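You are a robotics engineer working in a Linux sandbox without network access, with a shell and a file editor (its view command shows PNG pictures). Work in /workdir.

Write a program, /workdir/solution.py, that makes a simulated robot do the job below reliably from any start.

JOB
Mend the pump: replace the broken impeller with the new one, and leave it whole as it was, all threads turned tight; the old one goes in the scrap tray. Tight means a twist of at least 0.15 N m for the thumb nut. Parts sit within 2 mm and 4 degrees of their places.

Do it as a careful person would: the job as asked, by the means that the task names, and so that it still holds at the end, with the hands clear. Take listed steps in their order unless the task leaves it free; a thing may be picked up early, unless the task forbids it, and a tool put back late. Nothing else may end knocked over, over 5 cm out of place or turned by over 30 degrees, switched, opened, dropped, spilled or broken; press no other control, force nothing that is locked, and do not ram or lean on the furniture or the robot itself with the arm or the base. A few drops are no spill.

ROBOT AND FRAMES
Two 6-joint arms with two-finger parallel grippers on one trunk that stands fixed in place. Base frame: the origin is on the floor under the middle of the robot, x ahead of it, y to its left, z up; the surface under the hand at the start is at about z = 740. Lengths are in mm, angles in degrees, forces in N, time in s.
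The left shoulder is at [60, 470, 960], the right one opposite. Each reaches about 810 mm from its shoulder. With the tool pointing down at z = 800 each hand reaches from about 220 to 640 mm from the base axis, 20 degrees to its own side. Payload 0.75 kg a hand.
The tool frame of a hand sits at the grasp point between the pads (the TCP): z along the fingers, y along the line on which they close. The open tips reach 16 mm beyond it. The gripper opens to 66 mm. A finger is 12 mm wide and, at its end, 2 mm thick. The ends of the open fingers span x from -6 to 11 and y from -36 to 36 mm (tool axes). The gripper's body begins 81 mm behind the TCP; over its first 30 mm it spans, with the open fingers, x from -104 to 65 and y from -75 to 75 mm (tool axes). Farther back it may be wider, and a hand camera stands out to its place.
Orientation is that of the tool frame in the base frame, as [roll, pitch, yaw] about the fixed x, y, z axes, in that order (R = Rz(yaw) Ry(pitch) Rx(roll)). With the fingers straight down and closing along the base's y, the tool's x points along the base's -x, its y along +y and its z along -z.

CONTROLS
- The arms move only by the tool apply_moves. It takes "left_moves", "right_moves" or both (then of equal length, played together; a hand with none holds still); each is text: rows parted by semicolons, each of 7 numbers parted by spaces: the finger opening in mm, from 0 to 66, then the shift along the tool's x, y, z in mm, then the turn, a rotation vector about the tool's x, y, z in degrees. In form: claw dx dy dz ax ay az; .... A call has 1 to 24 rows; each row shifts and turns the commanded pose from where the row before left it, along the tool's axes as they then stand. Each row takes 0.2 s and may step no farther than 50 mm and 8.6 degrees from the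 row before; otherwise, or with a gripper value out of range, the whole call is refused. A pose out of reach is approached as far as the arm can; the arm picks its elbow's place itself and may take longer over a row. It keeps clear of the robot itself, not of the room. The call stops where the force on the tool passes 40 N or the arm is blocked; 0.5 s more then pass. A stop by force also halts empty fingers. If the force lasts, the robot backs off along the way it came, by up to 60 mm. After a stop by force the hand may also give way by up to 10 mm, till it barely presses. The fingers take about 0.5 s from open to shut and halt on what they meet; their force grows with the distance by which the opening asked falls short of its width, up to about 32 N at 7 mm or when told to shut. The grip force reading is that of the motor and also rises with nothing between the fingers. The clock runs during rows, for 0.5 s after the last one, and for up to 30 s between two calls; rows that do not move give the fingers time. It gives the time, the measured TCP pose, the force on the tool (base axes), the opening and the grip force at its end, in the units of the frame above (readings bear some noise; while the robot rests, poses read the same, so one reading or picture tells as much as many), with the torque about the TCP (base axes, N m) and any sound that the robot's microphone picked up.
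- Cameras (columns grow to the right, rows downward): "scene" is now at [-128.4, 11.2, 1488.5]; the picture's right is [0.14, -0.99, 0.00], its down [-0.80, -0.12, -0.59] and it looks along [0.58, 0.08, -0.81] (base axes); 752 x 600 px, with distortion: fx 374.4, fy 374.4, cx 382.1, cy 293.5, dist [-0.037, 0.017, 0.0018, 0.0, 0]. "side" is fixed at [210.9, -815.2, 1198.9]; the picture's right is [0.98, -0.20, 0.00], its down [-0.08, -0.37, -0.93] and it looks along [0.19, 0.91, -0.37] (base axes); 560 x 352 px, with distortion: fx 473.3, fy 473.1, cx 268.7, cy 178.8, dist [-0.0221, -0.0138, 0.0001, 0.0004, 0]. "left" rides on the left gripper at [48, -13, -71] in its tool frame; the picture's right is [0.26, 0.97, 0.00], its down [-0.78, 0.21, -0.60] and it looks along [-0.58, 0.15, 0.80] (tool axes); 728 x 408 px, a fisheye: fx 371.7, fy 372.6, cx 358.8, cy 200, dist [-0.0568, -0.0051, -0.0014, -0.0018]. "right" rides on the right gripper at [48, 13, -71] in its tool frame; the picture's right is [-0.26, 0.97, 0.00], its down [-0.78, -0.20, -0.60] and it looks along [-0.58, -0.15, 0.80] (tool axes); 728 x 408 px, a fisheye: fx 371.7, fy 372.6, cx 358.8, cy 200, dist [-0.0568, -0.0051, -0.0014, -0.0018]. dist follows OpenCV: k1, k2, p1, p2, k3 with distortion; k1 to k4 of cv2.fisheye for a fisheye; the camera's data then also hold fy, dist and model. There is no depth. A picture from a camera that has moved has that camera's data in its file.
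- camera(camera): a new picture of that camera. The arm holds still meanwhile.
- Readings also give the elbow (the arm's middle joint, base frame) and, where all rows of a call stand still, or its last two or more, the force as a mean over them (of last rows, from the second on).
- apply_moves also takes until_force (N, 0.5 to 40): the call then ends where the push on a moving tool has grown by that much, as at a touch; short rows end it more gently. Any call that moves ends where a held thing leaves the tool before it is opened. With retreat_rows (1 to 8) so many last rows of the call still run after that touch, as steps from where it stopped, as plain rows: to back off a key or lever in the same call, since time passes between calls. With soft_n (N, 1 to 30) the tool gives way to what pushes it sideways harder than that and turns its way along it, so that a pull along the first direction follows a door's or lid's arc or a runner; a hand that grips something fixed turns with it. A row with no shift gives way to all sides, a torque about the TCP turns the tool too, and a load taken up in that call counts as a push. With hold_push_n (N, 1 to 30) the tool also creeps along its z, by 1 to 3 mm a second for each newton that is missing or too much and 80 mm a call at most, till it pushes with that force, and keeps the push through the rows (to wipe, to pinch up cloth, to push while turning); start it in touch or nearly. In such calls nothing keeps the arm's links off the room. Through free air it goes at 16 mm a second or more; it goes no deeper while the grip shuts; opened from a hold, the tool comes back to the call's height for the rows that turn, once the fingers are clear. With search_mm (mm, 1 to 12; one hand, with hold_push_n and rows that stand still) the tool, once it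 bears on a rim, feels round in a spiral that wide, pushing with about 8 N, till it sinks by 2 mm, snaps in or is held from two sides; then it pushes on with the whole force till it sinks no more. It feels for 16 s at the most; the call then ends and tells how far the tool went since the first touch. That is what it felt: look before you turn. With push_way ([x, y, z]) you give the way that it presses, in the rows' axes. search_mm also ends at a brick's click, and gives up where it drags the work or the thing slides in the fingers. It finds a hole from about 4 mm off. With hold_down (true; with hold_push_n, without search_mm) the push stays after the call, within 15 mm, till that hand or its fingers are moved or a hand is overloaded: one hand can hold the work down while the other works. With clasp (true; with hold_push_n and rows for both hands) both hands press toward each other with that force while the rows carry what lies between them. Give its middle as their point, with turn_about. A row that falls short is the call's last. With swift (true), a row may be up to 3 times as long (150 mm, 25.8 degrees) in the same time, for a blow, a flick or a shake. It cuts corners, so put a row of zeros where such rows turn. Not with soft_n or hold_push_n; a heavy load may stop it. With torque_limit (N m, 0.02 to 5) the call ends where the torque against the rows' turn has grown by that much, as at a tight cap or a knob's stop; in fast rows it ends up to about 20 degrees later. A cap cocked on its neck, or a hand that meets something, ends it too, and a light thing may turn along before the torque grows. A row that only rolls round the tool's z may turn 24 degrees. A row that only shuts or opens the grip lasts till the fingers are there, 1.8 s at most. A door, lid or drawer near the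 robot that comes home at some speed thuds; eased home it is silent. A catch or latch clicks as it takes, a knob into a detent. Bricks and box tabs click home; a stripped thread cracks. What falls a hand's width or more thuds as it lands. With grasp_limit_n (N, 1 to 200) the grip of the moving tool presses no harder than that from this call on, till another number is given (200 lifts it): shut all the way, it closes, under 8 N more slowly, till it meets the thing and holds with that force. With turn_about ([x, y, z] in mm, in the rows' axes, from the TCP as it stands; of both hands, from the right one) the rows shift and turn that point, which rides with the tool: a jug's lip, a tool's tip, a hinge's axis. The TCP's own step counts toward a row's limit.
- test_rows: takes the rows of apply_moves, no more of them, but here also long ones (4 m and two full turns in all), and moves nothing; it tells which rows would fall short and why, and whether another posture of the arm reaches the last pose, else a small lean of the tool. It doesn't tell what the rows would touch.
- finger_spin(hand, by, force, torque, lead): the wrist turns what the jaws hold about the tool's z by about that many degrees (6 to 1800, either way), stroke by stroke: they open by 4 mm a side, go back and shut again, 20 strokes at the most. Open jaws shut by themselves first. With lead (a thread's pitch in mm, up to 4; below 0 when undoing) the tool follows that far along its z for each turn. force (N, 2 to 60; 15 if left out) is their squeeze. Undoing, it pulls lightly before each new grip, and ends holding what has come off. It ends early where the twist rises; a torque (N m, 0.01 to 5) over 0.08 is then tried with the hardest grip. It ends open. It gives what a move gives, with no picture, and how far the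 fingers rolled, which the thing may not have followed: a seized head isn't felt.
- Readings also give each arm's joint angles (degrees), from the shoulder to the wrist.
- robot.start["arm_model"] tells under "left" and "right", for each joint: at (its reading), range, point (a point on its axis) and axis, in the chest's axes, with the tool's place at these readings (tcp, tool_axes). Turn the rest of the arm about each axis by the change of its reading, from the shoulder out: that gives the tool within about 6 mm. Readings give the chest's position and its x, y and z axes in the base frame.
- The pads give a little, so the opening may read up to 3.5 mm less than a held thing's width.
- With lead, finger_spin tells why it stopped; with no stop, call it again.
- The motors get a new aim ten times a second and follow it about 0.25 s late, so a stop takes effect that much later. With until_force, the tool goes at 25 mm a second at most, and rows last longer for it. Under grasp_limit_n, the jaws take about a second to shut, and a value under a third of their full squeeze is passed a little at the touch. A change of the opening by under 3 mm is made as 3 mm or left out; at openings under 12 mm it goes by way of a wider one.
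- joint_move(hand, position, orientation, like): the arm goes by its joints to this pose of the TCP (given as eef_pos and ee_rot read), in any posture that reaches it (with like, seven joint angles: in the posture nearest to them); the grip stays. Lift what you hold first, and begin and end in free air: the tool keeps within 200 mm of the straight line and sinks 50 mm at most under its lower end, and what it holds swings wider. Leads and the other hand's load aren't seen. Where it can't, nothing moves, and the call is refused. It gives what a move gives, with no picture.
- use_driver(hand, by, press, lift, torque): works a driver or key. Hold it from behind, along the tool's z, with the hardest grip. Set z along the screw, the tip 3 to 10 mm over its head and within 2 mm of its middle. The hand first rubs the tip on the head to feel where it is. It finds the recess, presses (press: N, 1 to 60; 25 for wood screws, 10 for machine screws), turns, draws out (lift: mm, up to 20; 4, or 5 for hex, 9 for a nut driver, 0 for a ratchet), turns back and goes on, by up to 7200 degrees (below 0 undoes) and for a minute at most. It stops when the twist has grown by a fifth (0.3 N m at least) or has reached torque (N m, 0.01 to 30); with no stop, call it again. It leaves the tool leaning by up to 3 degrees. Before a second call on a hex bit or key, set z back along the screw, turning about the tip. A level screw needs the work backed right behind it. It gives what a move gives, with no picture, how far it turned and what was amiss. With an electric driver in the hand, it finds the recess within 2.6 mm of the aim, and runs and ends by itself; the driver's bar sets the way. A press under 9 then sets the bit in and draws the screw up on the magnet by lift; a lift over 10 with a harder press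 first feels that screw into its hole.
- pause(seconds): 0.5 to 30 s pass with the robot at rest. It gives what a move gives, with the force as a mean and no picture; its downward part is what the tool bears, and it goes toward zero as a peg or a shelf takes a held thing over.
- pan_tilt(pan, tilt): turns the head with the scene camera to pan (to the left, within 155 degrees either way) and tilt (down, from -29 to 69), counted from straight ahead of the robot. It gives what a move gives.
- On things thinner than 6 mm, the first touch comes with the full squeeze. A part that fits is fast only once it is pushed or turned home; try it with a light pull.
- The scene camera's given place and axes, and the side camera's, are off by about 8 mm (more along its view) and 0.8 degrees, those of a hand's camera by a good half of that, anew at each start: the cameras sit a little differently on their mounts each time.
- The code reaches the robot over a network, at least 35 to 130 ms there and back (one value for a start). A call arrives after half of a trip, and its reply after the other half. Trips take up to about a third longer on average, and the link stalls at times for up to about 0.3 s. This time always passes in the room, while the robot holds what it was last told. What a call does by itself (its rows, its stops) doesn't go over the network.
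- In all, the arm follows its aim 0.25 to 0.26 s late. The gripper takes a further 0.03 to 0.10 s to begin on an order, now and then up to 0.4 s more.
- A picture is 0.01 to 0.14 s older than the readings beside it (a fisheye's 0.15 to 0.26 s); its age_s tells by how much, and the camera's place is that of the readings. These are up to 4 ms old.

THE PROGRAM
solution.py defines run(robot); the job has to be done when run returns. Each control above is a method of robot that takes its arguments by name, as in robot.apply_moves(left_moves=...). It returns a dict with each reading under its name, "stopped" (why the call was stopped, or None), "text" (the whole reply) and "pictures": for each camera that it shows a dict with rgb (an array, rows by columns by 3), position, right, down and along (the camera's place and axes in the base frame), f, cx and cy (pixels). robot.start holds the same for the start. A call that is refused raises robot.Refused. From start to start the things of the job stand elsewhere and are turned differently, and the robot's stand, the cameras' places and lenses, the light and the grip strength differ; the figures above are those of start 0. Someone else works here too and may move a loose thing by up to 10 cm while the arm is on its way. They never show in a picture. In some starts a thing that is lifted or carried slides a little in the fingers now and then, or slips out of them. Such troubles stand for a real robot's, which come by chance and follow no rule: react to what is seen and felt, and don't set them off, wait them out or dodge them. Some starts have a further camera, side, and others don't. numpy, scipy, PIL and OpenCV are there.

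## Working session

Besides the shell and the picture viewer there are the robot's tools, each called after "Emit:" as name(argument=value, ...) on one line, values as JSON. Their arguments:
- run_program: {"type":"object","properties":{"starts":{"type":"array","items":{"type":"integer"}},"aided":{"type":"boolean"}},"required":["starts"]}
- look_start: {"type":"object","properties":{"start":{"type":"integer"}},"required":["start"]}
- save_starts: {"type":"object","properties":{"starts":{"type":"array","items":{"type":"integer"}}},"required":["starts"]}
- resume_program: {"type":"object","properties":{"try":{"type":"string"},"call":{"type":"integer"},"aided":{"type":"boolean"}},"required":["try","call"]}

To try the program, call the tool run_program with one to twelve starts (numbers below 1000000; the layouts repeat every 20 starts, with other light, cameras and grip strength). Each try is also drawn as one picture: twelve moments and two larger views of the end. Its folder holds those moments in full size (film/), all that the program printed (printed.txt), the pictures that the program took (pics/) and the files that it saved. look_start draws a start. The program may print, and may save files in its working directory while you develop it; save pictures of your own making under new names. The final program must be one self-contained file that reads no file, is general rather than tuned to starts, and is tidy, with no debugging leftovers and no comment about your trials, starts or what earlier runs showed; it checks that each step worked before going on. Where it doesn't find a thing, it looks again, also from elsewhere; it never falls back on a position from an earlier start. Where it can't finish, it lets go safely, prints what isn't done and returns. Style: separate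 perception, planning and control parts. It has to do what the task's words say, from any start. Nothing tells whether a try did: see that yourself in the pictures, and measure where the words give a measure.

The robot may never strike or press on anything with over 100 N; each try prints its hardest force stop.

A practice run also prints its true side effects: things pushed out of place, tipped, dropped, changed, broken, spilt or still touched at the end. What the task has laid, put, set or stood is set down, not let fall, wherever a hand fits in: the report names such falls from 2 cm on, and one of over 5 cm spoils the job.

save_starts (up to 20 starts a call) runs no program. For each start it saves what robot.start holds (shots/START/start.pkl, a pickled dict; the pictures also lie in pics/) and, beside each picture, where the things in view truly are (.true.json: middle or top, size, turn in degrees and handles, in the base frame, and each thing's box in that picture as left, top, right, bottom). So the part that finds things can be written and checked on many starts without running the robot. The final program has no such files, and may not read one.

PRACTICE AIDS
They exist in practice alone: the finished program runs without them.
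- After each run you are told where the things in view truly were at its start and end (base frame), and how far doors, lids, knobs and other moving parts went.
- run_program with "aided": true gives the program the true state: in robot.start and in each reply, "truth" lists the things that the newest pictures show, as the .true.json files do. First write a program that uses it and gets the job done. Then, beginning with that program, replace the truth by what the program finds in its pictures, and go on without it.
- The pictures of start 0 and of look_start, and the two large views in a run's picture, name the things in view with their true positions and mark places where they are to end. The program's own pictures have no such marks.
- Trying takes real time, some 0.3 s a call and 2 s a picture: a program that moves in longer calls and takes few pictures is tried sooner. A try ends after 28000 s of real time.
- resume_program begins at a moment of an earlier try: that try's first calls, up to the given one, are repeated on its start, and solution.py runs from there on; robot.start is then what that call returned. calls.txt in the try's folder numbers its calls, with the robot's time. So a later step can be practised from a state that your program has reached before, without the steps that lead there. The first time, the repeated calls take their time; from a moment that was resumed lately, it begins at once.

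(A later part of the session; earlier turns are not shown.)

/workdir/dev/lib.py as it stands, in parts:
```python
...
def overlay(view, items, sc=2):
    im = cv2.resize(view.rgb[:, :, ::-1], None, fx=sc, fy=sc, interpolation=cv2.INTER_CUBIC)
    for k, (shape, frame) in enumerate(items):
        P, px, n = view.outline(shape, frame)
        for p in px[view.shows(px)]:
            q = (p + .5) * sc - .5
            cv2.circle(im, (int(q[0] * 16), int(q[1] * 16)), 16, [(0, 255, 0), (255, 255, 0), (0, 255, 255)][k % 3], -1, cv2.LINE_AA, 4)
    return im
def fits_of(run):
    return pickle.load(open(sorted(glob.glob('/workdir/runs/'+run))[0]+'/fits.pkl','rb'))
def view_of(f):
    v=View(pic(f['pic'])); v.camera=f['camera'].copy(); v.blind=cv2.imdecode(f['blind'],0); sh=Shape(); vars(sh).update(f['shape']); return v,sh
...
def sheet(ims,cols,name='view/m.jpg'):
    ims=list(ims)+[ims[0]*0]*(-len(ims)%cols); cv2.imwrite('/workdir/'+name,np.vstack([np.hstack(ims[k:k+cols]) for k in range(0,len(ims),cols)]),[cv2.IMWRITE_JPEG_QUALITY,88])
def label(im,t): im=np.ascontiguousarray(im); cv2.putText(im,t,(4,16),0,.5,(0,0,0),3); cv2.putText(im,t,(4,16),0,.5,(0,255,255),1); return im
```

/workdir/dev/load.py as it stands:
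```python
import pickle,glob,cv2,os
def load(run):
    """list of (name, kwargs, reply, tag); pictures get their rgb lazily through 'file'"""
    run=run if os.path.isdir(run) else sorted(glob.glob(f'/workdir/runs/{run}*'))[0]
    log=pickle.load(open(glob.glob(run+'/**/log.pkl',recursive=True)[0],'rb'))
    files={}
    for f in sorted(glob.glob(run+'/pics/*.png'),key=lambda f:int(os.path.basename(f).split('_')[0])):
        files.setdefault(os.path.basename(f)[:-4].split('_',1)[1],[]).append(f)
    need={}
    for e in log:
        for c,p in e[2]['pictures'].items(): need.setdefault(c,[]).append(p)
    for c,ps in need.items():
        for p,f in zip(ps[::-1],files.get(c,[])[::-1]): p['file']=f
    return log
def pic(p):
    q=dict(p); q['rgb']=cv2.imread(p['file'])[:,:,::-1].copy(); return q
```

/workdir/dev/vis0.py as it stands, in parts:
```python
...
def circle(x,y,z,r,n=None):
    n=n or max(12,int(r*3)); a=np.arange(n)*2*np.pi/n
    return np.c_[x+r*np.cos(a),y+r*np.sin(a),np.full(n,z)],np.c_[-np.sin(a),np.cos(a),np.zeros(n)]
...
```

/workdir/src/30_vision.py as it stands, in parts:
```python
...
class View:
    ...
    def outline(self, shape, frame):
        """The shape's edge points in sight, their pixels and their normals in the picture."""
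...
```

Emit:
run_program(starts=[0,1,8], aided=true)

```text
start 0: the program ran to its end; ended at 408 s after 388 calls; force stops 0; side effects: none; picture: runs/037_start0/film.png
truly, at the start (base frame, mm): pump motor middle [335.0, 4.0, 784.0], turned -74.0 degrees; pump cover middle [347.0, 5.0, 835.0], turned -74.0 degrees; new impeller middle [309.0, 265.0, 757.0], turned 24.0 degrees; thumb nut middle [385.0, 18.0, 831.0], turned -74.0 degrees; thumb nut middle [301.0, 43.0, 831.0], turned -74.0 degrees; thumb nut middle [327.0, -47.0, 831.0], turned -74.0 degrees; broken impeller middle [334.0, 5.0, 822.0], turned -74.0 degrees; scrap tray top [509.0, -221.0, 744.0], turned 78.0 degrees; brown parts board middle [379.0, 228.0, 749.0], turned -91.0 degrees; scrap tray middle [509.0, -221.0, 755.0], turned -102.0 degrees; folded work shorts middle [412.0, 537.0, 764.0], turned -89.0 degrees; folded work shorts middle [402.0, 532.0, 748.0], turned -91.0 degrees; blue work shorts middle [714.0, 286.0, 774.0], its own corners (two of the hem, then the upper outer ends) [[668.0, 296.0, 741.0], [677.0, 167.0, 741.0], [781.0, 168.0, 745.0], [807.0, 316.0, 742.0]], the middle of its top edge [734.0, 211.0, 741.0], 18% lying open; black plug middle [310.0, -418.0, 770.0], turned -90.0 degrees; green plug middle [348.0, -418.0, 770.0], turned -90.0 degrees
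truly, at the end (base frame, mm): pump motor middle [335.0, 4.0, 784.0], turned -74.0 degrees; pump cover middle [347.0, 5.0, 835.0], turned -74.0 degrees; new impeller middle [316.0, 256.0, 757.0], turned -126.0 degrees; thumb nut middle [385.0, 18.0, 831.0], turned -74.0 degrees; thumb nut middle [301.0, 43.0, 831.0], turned -74.0 degrees; thumb nut middle [327.0, -47.0, 831.0], turned -74.0 degrees; scrap tray top [509.0, -221.0, 744.0], turned 78.0 degrees; brown parts board middle [379.0, 227.0, 749.0], turned -91.0 degrees; green plug middle [348.0, -418.0, 770.0], turned -90.0 degrees; black plug middle [310.0, -418.0, 770.0], turned -90.0 degrees; brown plug middle [386.0, -418.0, 770.0], turned -90.0 degrees; blue plug middle [424.0, -418.0, 770.0], turned -90.0 degrees; folded work shorts middle [412.0, 537.0, 764.0], turned -89.0 degrees; folded work shorts middle [402.0, 532.0, 748.0], turned -91.0 degrees; scrap tray middle [509.0, -221.0, 755.0], turned -102.0 degrees; blue work shorts middle [714.0, 286.0, 774.0], its own corners (two of the hem, then the upper outer ends) [[668.0, 296.0, 741.0], [677.0, 167.0, 741.0], [781.0, 168.0, 745.0], [807.0, 316.0, 742.0]], the middle of its top edge [734.0, 211.0, 741.0], 18% lying open

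start 1: the program ran to its end; ended at 416 s after 384 calls; force stops 0; side effects: none; picture: runs/037_start1/film.png
truly, at the start (base frame, mm): pump motor middle [314.0, 7.0, 784.0], turned -73.0 degrees; pump cover middle [326.0, 8.0, 835.0], turned -73.0 degrees; new impeller middle [368.0, 306.0, 757.0], turned -99.0 degrees; thumb nut middle [364.0, 22.0, 831.0], turned -73.0 degrees; thumb nut middle [279.0, 45.0, 831.0], turned -73.0 degrees; thumb nut middle [307.0, -45.0, 831.0], turned -73.0 degrees; broken impeller middle [313.0, 7.0, 822.0], turned -73.0 degrees; scrap tray top [339.0, -194.0, 744.0], turned 95.0 degrees; scrap tray middle [339.0, -194.0, 755.0], turned -85.0 degrees; brown parts board middle [400.0, 240.0, 749.0], turned -90.0 degrees; green plug middle [348.0, -418.0, 770.0], turned -90.0 degrees; black plug middle [310.0, -418.0, 770.0], turned -90.0 degrees; brown plug middle [386.0, -418.0, 770.0], turned -90.0 degrees; pump leaflet middle [698.0, -79.0, 873.0], turned -90.0 degrees; blue plug middle [424.0, -418.0, 770.0], turned -90.0 degrees; folded work shorts middle [412.0, 537.0, 764.0], turned -89.0 degrees
truly, at the end (base frame, mm): pump motor middle [314.0, 7.0, 784.0], turned -73.0 degrees; pump cover middle [326.0, 8.0, 835.0], turned -73.0 degrees; new impeller middle [366.0, 303.0, 757.0], turned 89.0 degrees; thumb nut middle [364.0, 22.0, 831.0], turned -73.0 degrees; thumb nut middle [279.0, 45.0, 831.0], turned -73.0 degrees; thumb nut middle [307.0, -45.0, 831.0], turned -73.0 degrees; scrap tray top [339.0, -194.0, 744.0], turned 95.0 degrees; brown parts board middle [401.0, 240.0, 749.0], turned -90.0 degrees; folded work shorts middle [412.0, 537.0, 764.0], turned -89.0 degrees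; green plug middle [348.0, -418.0, 770.0], turned -90.0 degrees; black plug middle [310.0, -418.0, 770.0], turned -90.0 degrees; folded work shorts middle [403.0, 532.0, 748.0], turned -91.0 degrees; brown plug middle [386.0, -418.0, 770.0], turned -90.0 degrees; blue plug middle [424.0, -418.0, 770.0], turned -90.0 degrees; scrap tray middle [339.0, -194.0, 755.0], turned -85.0 degrees; blue work shorts middle [714.0, 286.0, 774.0], its own corners (two of the hem, then the upper outer ends) [[668.0, 296.0, 741.0], [677.0, 167.0, 741.0], [781.0, 168.0, 745.0], [807.0, 316.0, 742.0]], the middle of its top edge [734.0, 210.0, 741.0], 18% lying open

start 8: the program ran to its end; ended at 397 s after 353 calls; force stops 0; side effects: none; picture: runs/037_start8/film.png
truly, at the start (base frame, mm): pump motor middle [331.0, -42.0, 784.0], turned -100.0 degrees; pump cover middle [342.0, -46.0, 835.0], turned -100.0 degrees; new impeller middle [361.0, 206.0, 757.0], turned -154.0 degrees; thumb nut middle [382.0, -51.0, 831.0], turned -100.0 degrees; thumb nut middle [317.0, 8.0, 831.0], turned -100.0 degrees; thumb nut middle [301.0, -85.0, 831.0], turned -100.0 degrees; broken impeller middle [330.0, -41.0, 822.0], turned -100.0 degrees; scrap tray top [386.0, -233.0, 744.0], turned 93.0 degrees; brown parts board middle [400.0, 190.0, 749.0], turned -90.0 degrees; scrap tray middle [386.0, -233.0, 755.0], turned -87.0 degrees; pump leaflet middle [693.0, -158.0, 873.0], turned -88.0 degrees; brown plug middle [386.0, -468.0, 770.0], turned -90.0 degrees; green plug middle [348.0, -468.0, 770.0], turned -90.0 degrees; blue plug middle [424.0, -468.0, 770.0], turned -90.0 degrees; black plug middle [310.0, -468.0, 770.0], turned -90.0 degrees; blue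 work shorts middle [714.0, 236.0, 774.0], its own corners (two of the hem, then the upper outer ends) [[668.0, 246.0, 741.0], [677.0, 117.0, 741.0], [781.0, 118.0, 745.0], [807.0, 266.0, 742.0]], the middle of its top edge [734.0, 161.0, 741.0], 18% lying open
truly, at the end (base frame, mm): pump motor middle [331.0, -42.0, 784.0], turned -100.0 degrees; pump cover middle [342.0, -46.0, 835.0], turned -100.0 degrees; new impeller middle [366.0, 143.0, 757.0], turned 91.0 degrees; thumb nut middle [382.0, -51.0, 831.0], turned -100.0 degrees; thumb nut middle [317.0, 8.0, 831.0], turned -100.0 degrees; thumb nut middle [301.0, -85.0, 831.0], turned -100.0 degrees; broken impeller middle [330.0, -41.0, 822.0], turned -100.0 degrees; scrap tray top [386.0, -233.0, 744.0], turned 93.0 degrees; brown parts board middle [400.0, 190.0, 749.0], turned -90.0 degrees; green plug middle [348.0, -468.0, 770.0], turned -90.0 degrees; black plug middle [310.0, -468.0, 770.0], turned -90.0 degrees; brown plug middle [386.0, -468.0, 770.0], turned -90.0 degrees; blue plug middle [424.0, -468.0, 770.0], turned -90.0 degrees; scrap tray middle [386.0, -233.0, 755.0], turned -87.0 degrees; blue work shorts middle [714.0, 236.0, 774.0], its own corners (two of the hem, then the upper outer ends) [[668.0, 246.0, 741.0], [677.0, 117.0, 741.0], [781.0, 118.0, 745.0], [807.0, 266.0, 742.0]], the middle of its top edge [734.0, 161.0, 741.0], 18% lying open; folded work shorts middle [412.0, 487.0, 764.0], turned -89.0 degrees
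```

```bash
cd /workdir; for s in 0 1 8; do echo == $s; grep -E "##|TROUBLE| T |!!" runs/037_start$s/dev.txt | cut -c5-150 | awk '{$1=$1};1' | grep -vE "eased|the force on" | sed 's/## //; s/ held//; s/ true//'; done
```

```text
== 0
62 ends taken gap 44.90 [ 0.4 0.1 18.3] [ 0. -0.2] [-0.4 3.8 7.3] (0, 0) fz -4.50 grip 32.30
71 ends swung gap 44.90 [ 0.4 0. 18.3] [ 0. -0.2] [-0.5 3.5 8.5] (0, 0) fz 2.60 grip 31.90
81 ends swung gap 44.90 [ 0.5 -0.1 20.8] [-0.1 -0. ] [-1.1 2.8 11.4] (90, 0) fz 2.00 grip 32.20
86 ends pressed gap 44.90 [ 1.8 0. 16. ] [-0.3 0. ] [0.3 2.8 6.5] (1, 0) fz 0.10 grip 32.10
91 ends lifted gap 44.90 [ 1.9 0. 15.9] [-0.3 0. ] [1.2 3. 5.5] (1, 0) fz -4.10 grip 32.20
122 hub taken gap 12.90 [ 1.7 0.3 29.9] [-0.2 -0.9] [-1.9 1.4 18.7] (46, 1) fz -4.20 grip 32.10
132 hub swung gap 12.90 [ 1.6 0.3 30. ] [-0.1 -0.8] [-1.7 0.7 20. ] (45, 0) fz 2.00 grip 31.80
141 hub swung gap 12.90 [ 1.6 0.2 30. ] [-0. -0.8] [-2.8 1.2 19.9] (45, 0) fz 3.00 grip 31.90
146 hub pressed gap 12.90 [ 1.6 0.3 29.2] [-0.2 -0.9] [-1.9 0.2 19.2] (45, 0) fz -1.10 grip 32.10
151 hub lifted gap 12.90 [ 1.7 0.2 28.7] [ 0.1 -0.8] [-1.8 1.2 18.8] (45, 0) fz -4.60 grip 32.00
182 V taken gap 14.70 [ 3.9 -0.1 21.5] [-2.5 0.2] [0.9 3. 9.8] (45, 1) fz -4.70 grip 32.00
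192 V swung gap 14.60 [ 3.7 -0.1 20.7] [-1.1 0.3] [ 0.4 2.5 10.7] (45, 1) fz 3.00 grip 31.90
202 V swung gap 14.60 [ 3.8 -0.2 20.6] [-1.2 0.4] [ 1. 2.7 11.1] (44, 1) fz 2.10 grip 32.00
206 V pressed gap 14.60 [ 3.7 -0.1 20.8] [-1.1 0.4] [ 1.2 2.8 11.6] (44, 1) fz -0.30 grip 31.80
211 V lifted gap 14.60 [ 3.8 -0.2 20.6] [-1.2 0.5] [ 1.5 2.6 10.7] (44, 0) fz -4.40 grip 31.90
242 ends15 taken gap 44.90 [ 1.5 -0. 18. ] [-14.6 0. ] [-5.4 0.5 8. ] (1, 0) fz -4.40 grip 31.90
252 ends15 swung gap 44.90 [ 1.5 0. 18. ] [-14.6 -0. ] [-6.4 0.3 9.2] (0, 1) fz 2.30 grip 32.20
262 ends15 swung gap 44.90 [ 1.5 -0. 18. ] [-14.6 -0.1] [-6.3 0.2 9.2] (1, 1) fz 2.80 grip 32.40
266 ends15 pressed gap 44.90 [ 1.6 0. 18. ] [-15. -0.] [-5.8 0.4 10. ] (90, 1) fz 1.00 grip 32.50
271 ends15 lifted gap 44.90 [ 1.5 0. 18. ] [-15.1 -0.1] [-5.8 0.6 9.3] (0, 1) fz -4.20 grip 32.10
311 V15 taken gap 16.40 [ 5.8 0.1 19.2] [-11.9 -0.4] [0.9 2.5 9. ] (45, 4) fz -4.60 grip 31.70
320 V15 swung gap 16.20 [ 5.8 0. 19. ] [-11.6 -0.2] [1.6 2.8 8.9] (45, 0) fz 4.00 grip 32.40
329 V15 swung gap 16.20 [ 5.8 0. 19. ] [-11.6 -0.1] [0.8 2.8 9. ] (45, 0) fz 2.10 grip 32.10
333 V15 pressed gap 16.20 [ 5.9 0. 18.8] [-11.6 -0.2] [ 1. 2.8 10. ] (45, 0) fz 0.10 grip 32.00
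338 V15 lifted gap 16.20 [ 5.8 0. 19. ] [-11.4 -0.1] [1.3 2.3 8.9] (45, 0) fz -5.00 grip 32.20
370 hub15 taken gap 12.90 [ 9.5 0.1 28.2] [-16.5 -0.5] [ 4.4 3.4 18. ] (45, 1) fz -5.10 grip 32.10
380 hub15 swung gap 12.90 [ 8.7 0.2 28.9] [-15.4 -0.4] [ 4.2 3.4 19.7] (45, 1) fz 3.40 grip 31.90
389 hub15 swung gap 12.90 [ 8.5 0.2 29.2] [-15.3 -0.5] [ 4. 2.7 19.5] (45, 0) fz 3.20 grip 31.90
393 hub15 pressed gap 12.90 [ 9.1 0.2 26.8] [-16.9 -0.5] [ 4.8 2.8 17.6] (45, 0) fz 0.00 grip 31.80
398 hub15 lifted gap 12.90 [ 9. 0.2 26.8] [-16.5 -0.5] [ 3.9 3.7 17.3] (46, 1) fz -4.00 grip 32.00
== 1
64 ends taken gap 44.80 [ 0.6 -0.1 19. ] [-0. 0.2] [2.5 0.2 8.4] (2, 0) fz -4.90 grip 33.00
74 ends swung gap 44.80 [ 0.5 -0. 19.1] [-0. 0.] [2.2 0.2 8.7] (2, 0) fz 3.00 grip 33.20
84 ends swung gap 44.80 [ 0.5 -0. 19.2] [-0. 0.] [2.7 0.5 8.4] (2, 0) fz 3.00 grip 33.10
89 ends pressed gap 44.80 [ 1.3 0. 16.5] [-0.3 0. ] [ 3.6 -0.4 6. ] (2, 0) fz 1.10 grip 33.00
94 ends lifted gap 44.80 [ 1.5 -0. 16.2] [-0.6 0. ] [3. 0.3 5.1] (2, 0) fz -4.90 grip 33.30
129 hub taken gap 12.60 [ 0.5 -0.3 31. ] [-1.1 1.3] [ 2. 1.8 19.6] (47, 1) fz -4.40 grip 33.00
139 hub swung gap 12.60 [ 0.3 -0.3 30.5] [0.2 1.5] [ 2.5 0.8 19.4] (47, 2) fz 3.20 grip 33.00
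150 hub swung gap 12.60 [ 0.5 -0.1 30.3] [-0. 0.6] [ 2.4 0.9 20. ] (47, 2) fz 2.20 grip 33.10
154 hub pressed gap 12.60 [ 0.3 -0. 31.1] [-0.4 0.2] [ 2.1 1.4 20.7] (47, 0) fz 2.60 grip 32.80
159 hub lifted gap 12.60 [ 0.5 -0. 30.9] [-0.5 0. ] [ 2.2 1.2 19.8] (47, 0) fz -4.20 grip 33.20
190 V taken gap 14.80 [ 4. -0. 21.3] [-2.5 -0. ] [ 5.3 -0.5 10.3] (47, 0) fz -3.00 grip 33.20
201 V swung gap 14.80 [ 4.1 -0. 21.5] [-3.3 0.1] [ 4.9 -0.6 10.7] (46, 1) fz 2.70 grip 33.00
211 V swung gap 14.40 [ 4.2 -0. 21.5] [-3.8 0.2] [ 5. -0.7 10.4] (46, 1) fz 2.90 grip 32.90
216 V pressed gap 14.40 [ 4.3 0.1 21.7] [-5. -0.1] [ 5.2 -0.9 10.3] (46, 0) fz 1.80 grip 32.80
221 V lifted gap 14.40 [ 4.9 0. 21.4] [-6. -0.1] [ 5. -0.4 10. ] (47, 1) fz -4.70 grip 32.70
252 ends15 taken gap 44.80 [ 2.4 0.1 19. ] [-14.7 0.1] [0.9 1.7 7.2] (2, 0) fz -4.40 grip 33.30
262 ends15 swung gap 44.80 [ 2.4 0.1 19. ] [-14.7 -0.1] [0.7 1.4 7.6] (2, 0) fz 2.50 grip 33.10
272 ends15 swung gap 44.80 [ 2.4 0.1 18.9] [-14.6 -0.1] [1. 1.2 7.4] (1, 0) fz 2.80 grip 33.30
276 ends15 pressed gap 44.80 [ 2.7 0.1 18.4] [-15.3 -0.2] [1.2 1.9 7.9] (2, 0) fz 0.50 grip 32.50
282 ends15 lifted gap 44.80 [ 2.6 0.1 18.5] [-15.2 -0.1] [0.7 0.8 7.4] (2, 0) fz -4.80 grip 33.20
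316 V15 taken gap 16.30 [ 5.3 0. 19.6] [-9.9 0.2] [ 4.4 -0.4 7.7] (46, 5) fz -4.90 grip 33.20
326 V15 swung gap 16.30 [ 5.7 0. 19.5] [-10.8 -0.1] [ 4.9 -0. 7.6] (47, 0) fz 3.00 grip 33.40
336 V15 swung gap 15.90 [ 5.9 -0. 19.3] [-11.1 0.1] [ 5.2 -0.7 8.4] (47, 1) fz 2.20 grip 32.50
340 V15 pressed gap 15.90 [ 5.5 0. 19. ] [-10.2 -0.1] [ 5. -0.9 8.5] (47, 1) fz 2.30 grip 32.80
345 V15 lifted gap 15.90 [ 5.4 0.1 19.3] [-10.2 -0.2] [ 5.2 -0.7 7.8] (47, 0) fz -5.20 grip 32.90
375 hub15 taken gap 12.60 [ 4.8 0. 31.1] [-13.9 -0. ] [ 2.9 -1.1 18.9] (48, 1) fz -4.40 grip 32.60
386 hub15 swung gap 12.60 [ 4.6 0. 31.2] [-13.6 -0.1] [ 3.1 -0.8 19.8] (47, 1) fz 2.30 grip 33.00
396 hub15 swung gap 12.60 [ 4.6 0. 31.2] [-13.5 -0.1] [ 3.5 -1.1 20.2] (47, 0) fz 2.20 grip 32.40
400 hub15 pressed gap 12.60 [ 4.7 0.1 31. ] [-13.3 -0.1] [ 3.3 -1. 20.4] (47, 0) fz 1.70 grip 33.40
405 hub15 lifted gap 12.60 [ 4.5 0.1 31. ] [-12.8 -0.2] [ 3.3 -0.8 19.7] (47, 0) fz -4.30 grip 32.70
== 8
65 ends taken gap 44.80 [ 1.5 0. 20.3] [ 0.2 -0.1] [-1.4 3.3 10.6] (90, 0) fz -4.40 grip 33.10
75 ends swung gap 44.80 [ 1.7 -0. 20.1] [ 0.1 -0.1] [-1.5 2.5 11.2] (89, 0) fz 2.60 grip 33.70
85 ends swung gap 44.80 [ 1.7 -0. 20. ] [ 0.1 -0.1] [-1.7 2.3 11.6] (89, 0) fz 2.00 grip 32.70
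91 ends pressed gap 44.80 [ 3. 0.1 16. ] [-0.2 -0.2] [-0.4 3. 7.5] (89, 0) fz 1.90 grip 33.00
96 ends lifted gap 44.80 [ 3.2 -0. 15.8] [-0.4 -0.2] [0.4 2.6 6.8] (90, 0) fz -4.40 grip 33.30
128 hub taken gap 12.40 [ 1.9 -0.4 31.2] [-0.2 1.2] [-2.5 -1.6 22.2] (45, 1) fz -3.60 grip 32.90
139 hub swung gap 12.40 [ 1.8 -0.4 31.3] [-0.1 1. ] [-2.2 -1. 22. ] (45, 0) fz 3.50 grip 32.80
149 hub swung gap 12.40 [ 1.8 -0.3 31.3] [-0.1 1. ] [-2.2 -1.7 22.4] (45, 0) fz 2.70 grip 32.80
154 hub pressed gap 12.40 [ 1.9 -0.3 31.1] [-0.3 0.8] [-1.7 -1.4 22.3] (45, 0) fz 2.10 grip 32.80
159 hub lifted gap 12.40 [ 2. -0.3 30.9] [-0.3 0.8] [-2.3 -0.8 21.7] (45, 0) fz -5.00 grip 33.10
192 V taken gap 14.40 [ 4.3 0.1 22.1] [-2.6 -0.6] [ 0.1 2.5 12.7] (44, 1) fz -3.00 grip 32.70
202 V swung gap 14.20 [ 4.2 0.1 22.2] [-2.8 -0.5] [ 0.2 1.6 13.2] (44, 1) fz 2.90 grip 33.30
212 V swung gap 14.20 [ 4.3 0.1 22.3] [-3.1 -0.4] [-0.6 1.9 13.2] (44, 1) fz 2.60 grip 33.00
217 V pressed gap 14.20 [ 4.3 0.1 21.7] [-3.2 -0.2] [-0.5 1.2 13.5] (44, 0) fz 2.40 grip 33.20
222 V lifted gap 14.20 [ 4.8 0.1 22. ] [-4.8 -0.2] [-0.3 2.2 13.1] (44, 0) fz -4.00 grip 32.90
254 ends15 taken gap 44.80 [ 2.2 -0. 19.3] [-14.7 0.4] [-5.5 -1.2 11.4] (89, 0) fz -5.00 grip 32.80
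264 ends15 swung gap 44.80 [ 2.2 -0. 19.1] [-14.7 0.3] [-5.8 -1.6 12. ] (89, 1) fz 3.70 grip 33.00
274 ends15 swung gap 44.80 [ 2.2 -0. 19.2] [-14.7 0.3] [-5.7 -1.2 11.6] (89, 0) fz 2.10 grip 32.70
279 ends15 pressed gap 44.80 [ 2.5 -0.1 18.2] [-15.4 0.5] [-5.2 -1.2 11.4] (89, 0) fz 0.30 grip 33.40
285 ends15 lifted gap 44.80 [ 2.3 -0.1 18.5] [-15.4 0.6] [-5.4 -1.1 10.3] (89, 1) fz -4.70 grip 33.30
323 V15 taken gap 15.10 [ 5.8 0.5 21.6] [-11.1 -2.6] [-1.6 0.5 13.6] (44, 5) fz -5.20 grip 33.30
333 V15 swung gap 14.90 [ 6.2 0.6 21.6] [-11.5 -2.6] [-1.1 -0.4 14. ] (44, 1) fz 3.00 grip 33.60
344 V15 swung gap 14.90 [ 6.5 0.6 21. ] [-10.9 -2.5] [-0.7 0.2 13.6] (44, 2) fz 3.20 grip 33.10
350 V15 pressed gap 14.80 [ 5.9 0.4 21.4] [-10.5 -2.4] [-0.9 -0.3 14.4] (44, 1) fz 2.80 grip 32.80
355 V15 lifted gap 14.80 [ 6.6 0.6 21.4] [-11.8 -2.2] [-0.9 0.5 13.7] (44, 1) fz -5.60 grip 33.10
388 hub15 taken gap 12.40 [ 6.2 -0.3 31.3] [-14.8 0.9] [-1.2 1.6 22.7] (45, 1) fz -4.00 grip 33.10
390 !! stopped in row 3 (left hand): the thing left the tool; the comman
390 TROUBLE the left arm stopped: stopped in row 3 (left hand): the thing left the tool; the commanded pose is now the measured one
```

```bash
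cd /workdir
cat > /tmp/v.py <<'E'
import sys; sys.path.insert(0,'/workdir/dev')
from lib import *
ims=[]
for s,cs in ((10,(1032,1288,1473,929)),(2,(1303,1254))):
    A=fits_of('036_start%d'%s)
    for c in cs:
        f=[f for f in A if f['call']==c and f['tag']=='pump'][0]; h=[f for f in A if f['call']==c and f['tag']=='held'][0]
        v,sh=view_of(f); b=overlay(v,[(sh,f['frame'])],1); v2,sh2=view_of(h)
        for p in v2.outline(sh2,h['frame'])[1]: cv2.circle(b,tuple(np.rint(p).astype(int)),0,(0,255,255),-1)
        ims.append(label(b,'%d %d %.2f/%d'%(s,c,f['share'],f['count'])))
sheet(ims,2)
E
python3 /tmp/v.py
```

```text
(no output)
```

View /workdir/view/m.jpg

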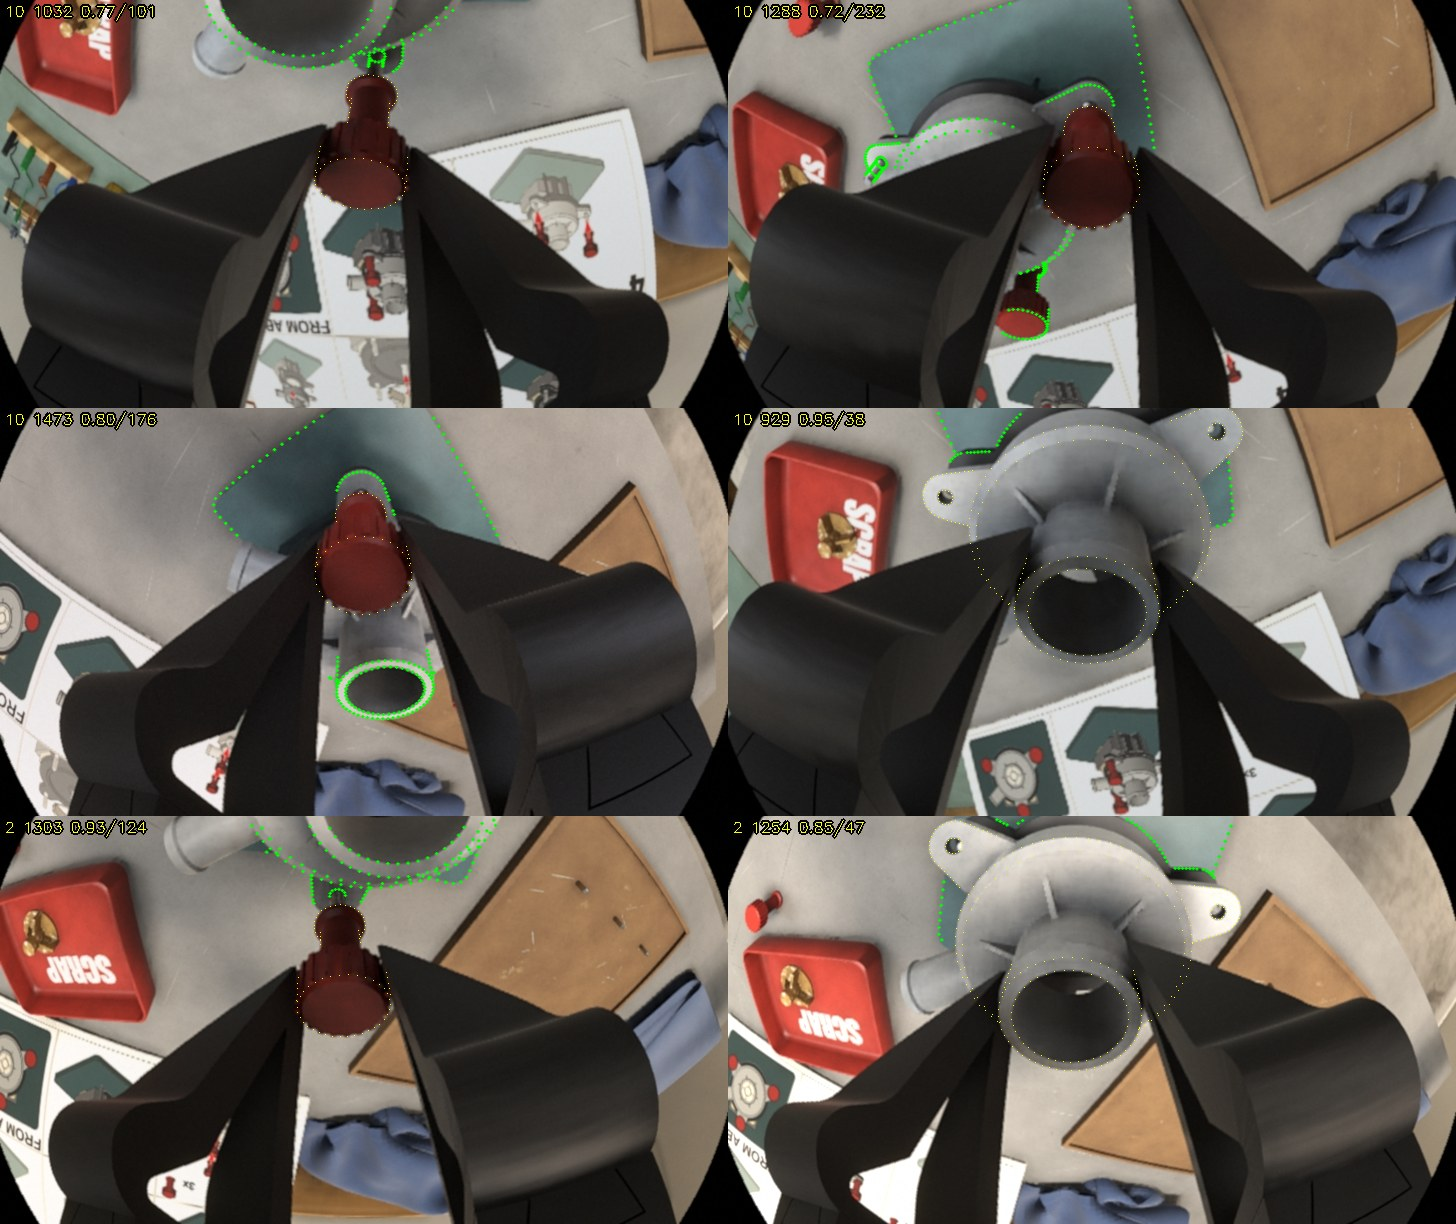

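```bash
cd /workdir && wc -l src/*.py && cat src/10_geometry.py src/20_shapes.py
```

```text
  134 src/10_geometry.py
  206 src/20_shapes.py
  236 src/30_vision.py
   70 src/35_scene.py
   79 src/37_sight.py
  284 src/40_plan.py
  177 src/50_arm.py
  356 src/60_skills.py
  126 src/70_job.py
 1668 total
"""Mend the pump: take off the thumb nuts and the cover, swap the impeller, and put it all together again.

Lengths are in mm and angles in degrees. Poses are 4 x 4 matrices.
"""
from functools import partial
from itertools import combinations

import cv2
import numpy as np
from numpy.linalg import inv, norm
from scipy.spatial.transform import Rotation

# ======================================================================================================
# Geometry
# ======================================================================================================

UP = np.array([0.0, 0.0, 1.0])
UPPER_ARM, FOREARM, HAND = 305.9, 300.0, 199.75


def pose(axes=None, origin=(0, 0, 0)):
    result = np.eye(4)
    if axes is not None:
        result[:3, :3] = axes
    result[:3, 3] = origin
    return result


def shift(x, y, z):
    return pose(None, (x, y, z))


def turn(vector):
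    return Rotation.from_rotvec(vector, degrees=True).as_matrix()


def turn_of(axes):
    return Rotation.from_matrix(axes).as_rotvec(degrees=True)


def about_z(angle):
    c, s = np.cos(np.radians(angle)), np.sin(np.radians(angle))
    return np.array([[c, -s, 0], [s, c, 0], [0, 0, 1.0]])


def about_y(angle):
    c, s = np.cos(np.radians(angle)), np.sin(np.radians(angle))
    return np.array([[c, 0, s], [0, 1.0, 0], [-s, 0, c]])


def step(six):
    """The pose that shifts by the first three numbers and turns by the last three."""
    return pose(turn(six[3:]), six[:3])


def step_of(frame):
    return np.r_[frame[:3, 3], turn_of(frame[:3, :3])]


def carry(frame, points):
    return np.asarray(points, float) @ frame[:3, :3].T + frame[:3, 3]


def wrap(angle):
    return (angle + 180.0) % 360.0 - 180.0


def bearing(vector):
    return np.degrees(np.arctan2(vector[1], vector[0]))


def polar(radius, angle, z=0.0):
    return np.array([radius * np.cos(np.radians(angle)), radius * np.sin(np.radians(angle)), z])


def web(corners, count):
    """Points on all the lines between the corners."""
    shares = np.linspace(0, 1, count)[:, None]
    return np.vstack([a * shares + b * (1 - shares) for a, b in combinations(corners, 2)])


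def upright(x, y, z, yaw=0.0):
    return pose(about_z(yaw), (x, y, z))


def standing(frame, z):
    """The frame set upright on the level z."""
    return upright(frame[0, 3], frame[1, 3], z, bearing(frame[:, 0]))


def raised(frame, by):
    return shift(0, 0, by) @ frame


def apart(first, second):
    """How far two poses are from each other, seen from above."""
    return norm(first[:2, 3] - second[:2, 3])


def tilt_of(frame):
    return np.degrees(np.arccos(np.clip(frame[2, 2], -1, 1)))


def tool_axes(heading, lean=0.0):
    """Fingers down, the camera looking along the heading, and the tips swung that way by the lean."""
    return about_z(heading) @ about_y(-lean) @ np.diag([-1.0, 1.0, -1.0])


def heading_of(tool):
    return bearing(tool[:, 1]) - 90.0


def forward(joints, shoulder):
    axes = about_z(joints[0]) @ about_y(joints[1])
    point = shoulder + axes[:, 2] * UPPER_ARM
    axes = axes @ about_y(joints[2])
    point = point + axes[:, 2] * FOREARM
    axes = axes @ about_z(joints[3]) @ about_y(joints[4]) @ about_z(joints[5])
    return pose(axes, point + axes[:, 2] * HAND)


def backward(tool, shoulder):
    """The joint angles, with the elbow up, that bring the tool to this pose."""
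    wrist = tool[:3, 3] - tool[:3, 2] * HAND - shoulder
    elbow = np.arccos(np.clip((wrist @ wrist - UPPER_ARM ** 2 - FOREARM ** 2) / (2 * UPPER_ARM * FOREARM), -1, 1))
    lift = np.arctan2(norm(wrist[:2]), wrist[2]) - np.arctan2(FOREARM * np.sin(elbow),
                                                              UPPER_ARM + FOREARM * np.cos(elbow))
    swing = np.arctan2(wrist[1], wrist[0])
    rest = (about_z(np.degrees(swing)) @ about_y(np.degrees(lift + elbow))).T @ tool[:3, :3]
    bend = 1.0 if rest[0, 2] >= 0 else -1.0
    return np.degrees([swing, lift, elbow, np.arctan2(bend * rest[1, 2], bend * rest[0, 2]),
                       bend * np.arccos(np.clip(rest[2, 2], -1, 1)), np.arctan2(bend * rest[2, 1], -bend * rest[2, 0])])


# ======================================================================================================
# Perception: the shapes of the parts
# ======================================================================================================

TABLE = 740.0
STUDS = [polar(52.0, angle) for angle in (90.0, 205.0, 335.0)]
FLANGE = 68.0
IMPELLER_SEAT = 71.0
NUT_SEAT = 73.0
NUT_HEIGHT = 36.0
BOARD_FLOOR = 6.0
BOARD_PEGS = [(x, -100.0, 0.0) for x in (-55.0, 0.0, 55.0)]
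TRAY_FLOOR = 4.0
LEAD, THREAD = 0.8, 2200.0
TIGHT = 0.15


class Shape:
    """The edges of a rigid thing in its own frame, and the upright cylinders that hide them."""

    def __init__(self):
        self.points = np.zeros((0, 3))
        self.tangents = np.zeros((0, 3))
        self.facing = np.zeros((0, 3))
        self.barrels = []
        self.solids = []
        self.swept = []

    def _add(self, points, tangents, facing=None):
        self.points = np.vstack([self.points, points])
        self.tangents = np.vstack([self.tangents, tangents])
        self.facing = np.vstack([self.facing, np.zeros_like(points) if facing is None else facing])
        return self

    def ring(self, radius, z, centre=(0, 0), span=(0.0, 360.0), pitch=2.0, near_side=False):
        count = max(3, int(np.radians(span[1] - span[0]) * radius / pitch))
        angles = np.radians(span[0] + (np.arange(count) + 0.5) / count * (span[1] - span[0]))
        out = np.c_[np.cos(angles), np.sin(angles), np.zeros(count)]
        return self._add(out * radius + (centre[0], centre[1], z), np.cross(UP, out), out if near_side else None)

    def line(self, start, end, pitch=2.0, near_side=False):
        start, end = np.array(start, float), np.array(end, float)
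        count = max(2, int(norm(end - start) / pitch))
        along = np.tile((end - start) / norm(end - start), (count, 1))
        points = start + ((np.arange(count) + 0.5) / count)[:, None] * (end - start)
        return self._add(points, along, np.cross(along, UP) if near_side else None)

    def oblong(self, half_x, half_y, corner, z, pitch=5.0, near_side=False):
        for quarter in range(4):
            a, b = (half_x, half_y) if quarter % 2 == 0 else (half_y, half_x)
            axes = about_z(90 * quarter)
            self.line(axes @ (a, corner - b, z), axes @ (a, b - corner, z), pitch, near_side)
            if corner > 0:
                self.ring(corner, z, axes @ (a - corner, b - corner, 0), (90 * quarter, 90 * quarter + 90),
                          pitch, near_side)
        return self

    def barrel(self, radius, low, high, centre=(0, 0), pitch=2.0):
        """An upright cylinder whose two outlines count as edges."""
        self.barrels.append((centre[0], centre[1], radius, low, high, pitch))
        return self

    def solid(self, radius, low, high, centre=(0, 0)):
        self.solids.append((centre[0], centre[1], radius, low, high))
        return self

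    def plus(self, other, frame, edges=True):
        """This shape together with another that stands upright at the frame; without edges it only hides."""
        both = Shape()._add(self.points, self.tangents, self.facing)
        both.barrels, both.solids = list(self.barrels), list(self.solids)
        x, y, z = frame[:3, 3]
        for a, b, radius, low, high in other.solids:
            both.solid(radius, low + z, high + z, carry(frame, (a, b, 0)))
        if edges:
            axes = frame[:3, :3].T
            both._add(carry(frame, other.points), other.tangents @ axes, other.facing @ axes)
            for a, b, radius, low, high, pitch in other.barrels:
                both.barrel(radius, low + z, high + z, carry(frame, (a, b, 0)), pitch)
        return both

    def hulls(self):
        return [np.array([polar(radius + 1, angle, z) + (x, y, 0) for angle in range(0, 360, 30) for z in (low, high)])
                for x, y, radius, low, high in self.solids + self.swept]

    def clearance(self, points):
        """How near the points come to the solids, which are taken to reach all the way down."""
        x, y, radius, _, high = np.array(self.solids).T
        beside, above = np.hypot(points[:, :1] - x, points[:, 1:2] - y) - radius, points[:, 2:] - high
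        return np.where((beside > 0) & (above > 0), np.hypot(beside, above), np.maximum(beside, above)).min()

    def hides(self, points, eye):
        hidden = np.zeros(len(points), bool)
        way = eye - points
        rise = np.where(np.abs(way[:, 2]) < 1e-6, 1e-6, way[:, 2])
        flat = (way[:, :2] ** 2).sum(1) + 1e-9
        for x, y, radius, low, high in self.solids:
            a, b = (low + 0.3 - points[:, 2]) / rise, (high - 0.3 - points[:, 2]) / rise
            enter, leave = np.clip(np.minimum(a, b), 0, 1), np.clip(np.maximum(a, b), 0, 1)
            offset = points[:, :2] - (x, y)
            nearest = np.clip(-(offset * way[:, :2]).sum(1) / flat, enter, leave)
            hidden |= (leave > enter) & (norm(offset + nearest[:, None] * way[:, :2], axis=1) < radius - 0.3)
        return hidden

    def edges(self, eye):
        """The edge points that can be seen from the eye, with their tangents."""
        way = eye - self.points
        shown = ~self.facing.any(axis=1) | ((way * self.facing).sum(1) > 0.12 * norm(way, axis=1))
        points, tangents = [self.points[shown]], [self.tangents[shown]]
        for x, y, radius, low, high, pitch in self.barrels:
            towards = eye[:2] - (x, y)
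            if norm(towards) < 1.5 * radius:
                continue
            spread = np.degrees(np.arccos(radius / norm(towards)))
            count = max(2, int((high - low) / pitch))
            heights = low + (np.arange(count) + 0.5) / count * (high - low)
            for side in (-1, 1):
                points.append(polar(radius, bearing(towards) + side * spread) + (x, y, 0) + np.outer(heights, UP))
                tangents.append(np.tile(side * UP, (count, 1)))
        points, tangents = np.vstack(points), np.vstack(tangents)
        shown = ~self.hides(points, eye)
        return points[shown], tangents[shown]


def nut_shape():
    nut = Shape().ring(11.7, NUT_HEIGHT).barrel(11.9, 25, 35).barrel(5.85, 4, 22).ring(8.1, 1.4, pitch=1.5)
    return nut.solid(11.7, 24, NUT_HEIGHT).solid(5.85, 0, 24.6).solid(8.1, 0, 1.4)


def ear(shape, stud, radius, z, taper, length):
    """Adds the outline of a lug round a stud."""
    angle = bearing(stud)
    shape.ring(radius, z, stud, (angle - 75, angle + 75), 1.5).solid(radius - 0.4, z - 5, z - 0.5, stud)
    shape.solid(radius, z - 5, z - 0.5, 0.78 * stud)
    for side in (-1, 1):
        start = stud + polar(radius, angle + side * (90 - taper), z)
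        shape.line(start, start + polar(length, angle + side * (180 - taper)), 1.5)


def cover_shape():
    cover = Shape().ring(17.05, 55).ring(13.9, 55).barrel(17.05, 38, 53).ring(34, 27, pitch=4).ring(37.05, 24, pitch=3)
    cover.solid(17, 20, 55).solid(34, 0, 27).solid(37, 0, 24)
    for radius in (42, 52, 60):
        cover.solid(10.5, 4, 24, polar(radius, 34))
    for stud in STUDS:
        ear(cover, stud, 9.05, 5.0, 11.3, 13)
        cover.ring(2.85, 5.0, stud, pitch=1.2)
    return cover


def base_shape():
    base = Shape().oblong(74.4, 64.4, 8.3, 14.5).oblong(75.2, 65.1, 8.3, 7.5, near_side=True)
    return base.solid(41.5, 62, FLANGE + 1).solid(38, 14, 62)


def motor_shape():
    motor = base_shape()
    for first, last in ((90, 205), (205, 335), (335, 450)):
        motor.ring(41.8, 69.3, span=(first + 17, last - 17))
    for stud in STUDS:
        ear(motor, stud, 8.85, 69.3, 6.8, 11)
        motor.barrel(2.4, 72, 86, stud).solid(2.4, FLANGE, 88, stud)
    return motor


def impeller_shape(vanes):
    impeller = Shape().ring(21, 2, pitch=1.5).ring(6.1, 22, pitch=1).ring(7, 20.9, pitch=1).barrel(7, 14, 20.5, pitch=1)
    for angle in vanes:
        axes = about_z(angle)
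        for side in (-1.3, 1.3):
            impeller.line(axes @ (8, side, 12.9), axes @ (22.5, side, 12.9), 1.3)
            impeller.line(axes @ (23, side, 3), axes @ (23, side, 12.5), 2)
        impeller.line(axes @ (23, -1, 12.9), axes @ (23, 1, 12.9), 0.6)
        for radius in np.arange(8, 22.1, 2):
            impeller.solid(1.5, 2, 12.9, axes @ (radius, 0, 0))
    impeller.swept.append((0, 0, 22, 0, 13))
    return impeller.solid(7, 0, 21).solid(6, 0, 22).solid(21, 0, 2)


def finger_shape(gap):
    """The outlines of both fingers as the hand's camera sees them."""
    fingers = Shape()
    for side in (-1, 1):
        def at(x, y, z):
            return x, side * (y + gap / 2), z
        fingers.line(at(8.9, 3.1, 14.4), at(17.4, 21.0, -27.4), pitch=1.8)
        fingers.line(at(4.7, 0.0, 16.2), at(-0.6, 0.0, 16.2), pitch=0.7)
        fingers.line(at(-1.8, 0.1, 14.6), at(-18.3, 4.7, -31.3), pitch=1.7)
    return fingers


def finger_hulls(gap):
    """Convex pieces that together cover the fingers."""
    wedge = [(8.5, 0, 16.2), (8.5, 2.3, 16.2), (-1.2, 0, 16.2), (-1.2, 2.3, 16.2),
             (19.6, 4, -38), (19.6, 25.7, -38), (-26, 6.8, -52), (-20, 25, -38)]
    heel = [(x, y, z) for x, z in ((19, -36), (25, -43), (28, -52), (27, -62), (0, -66), (-26, -52))
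            for y in (4, 30)]
    return [np.array(piece) * (1, side, 1) + (0, side * gap / 2, 0) for piece in (wedge, heel) for side in (-1, 1)]


NUT, COVER, BASE, MOTOR = nut_shape(), cover_shape(), base_shape(), motor_shape()
OLD_IMPELLER, NEW_IMPELLER = impeller_shape(()), impeller_shape((0, 90, 180, 270))
STUD = Shape().barrel(2.4, 2, 13, pitch=0.8)
TRAY = Shape().oblong(75, 60, 8, 30).oblong(74, 59, 8, 0, near_side=True)
BOARD = Shape().oblong(105, 150, 0, 9, pitch=8).oblong(105, 150, 0, 0, pitch=8, near_side=True)
```

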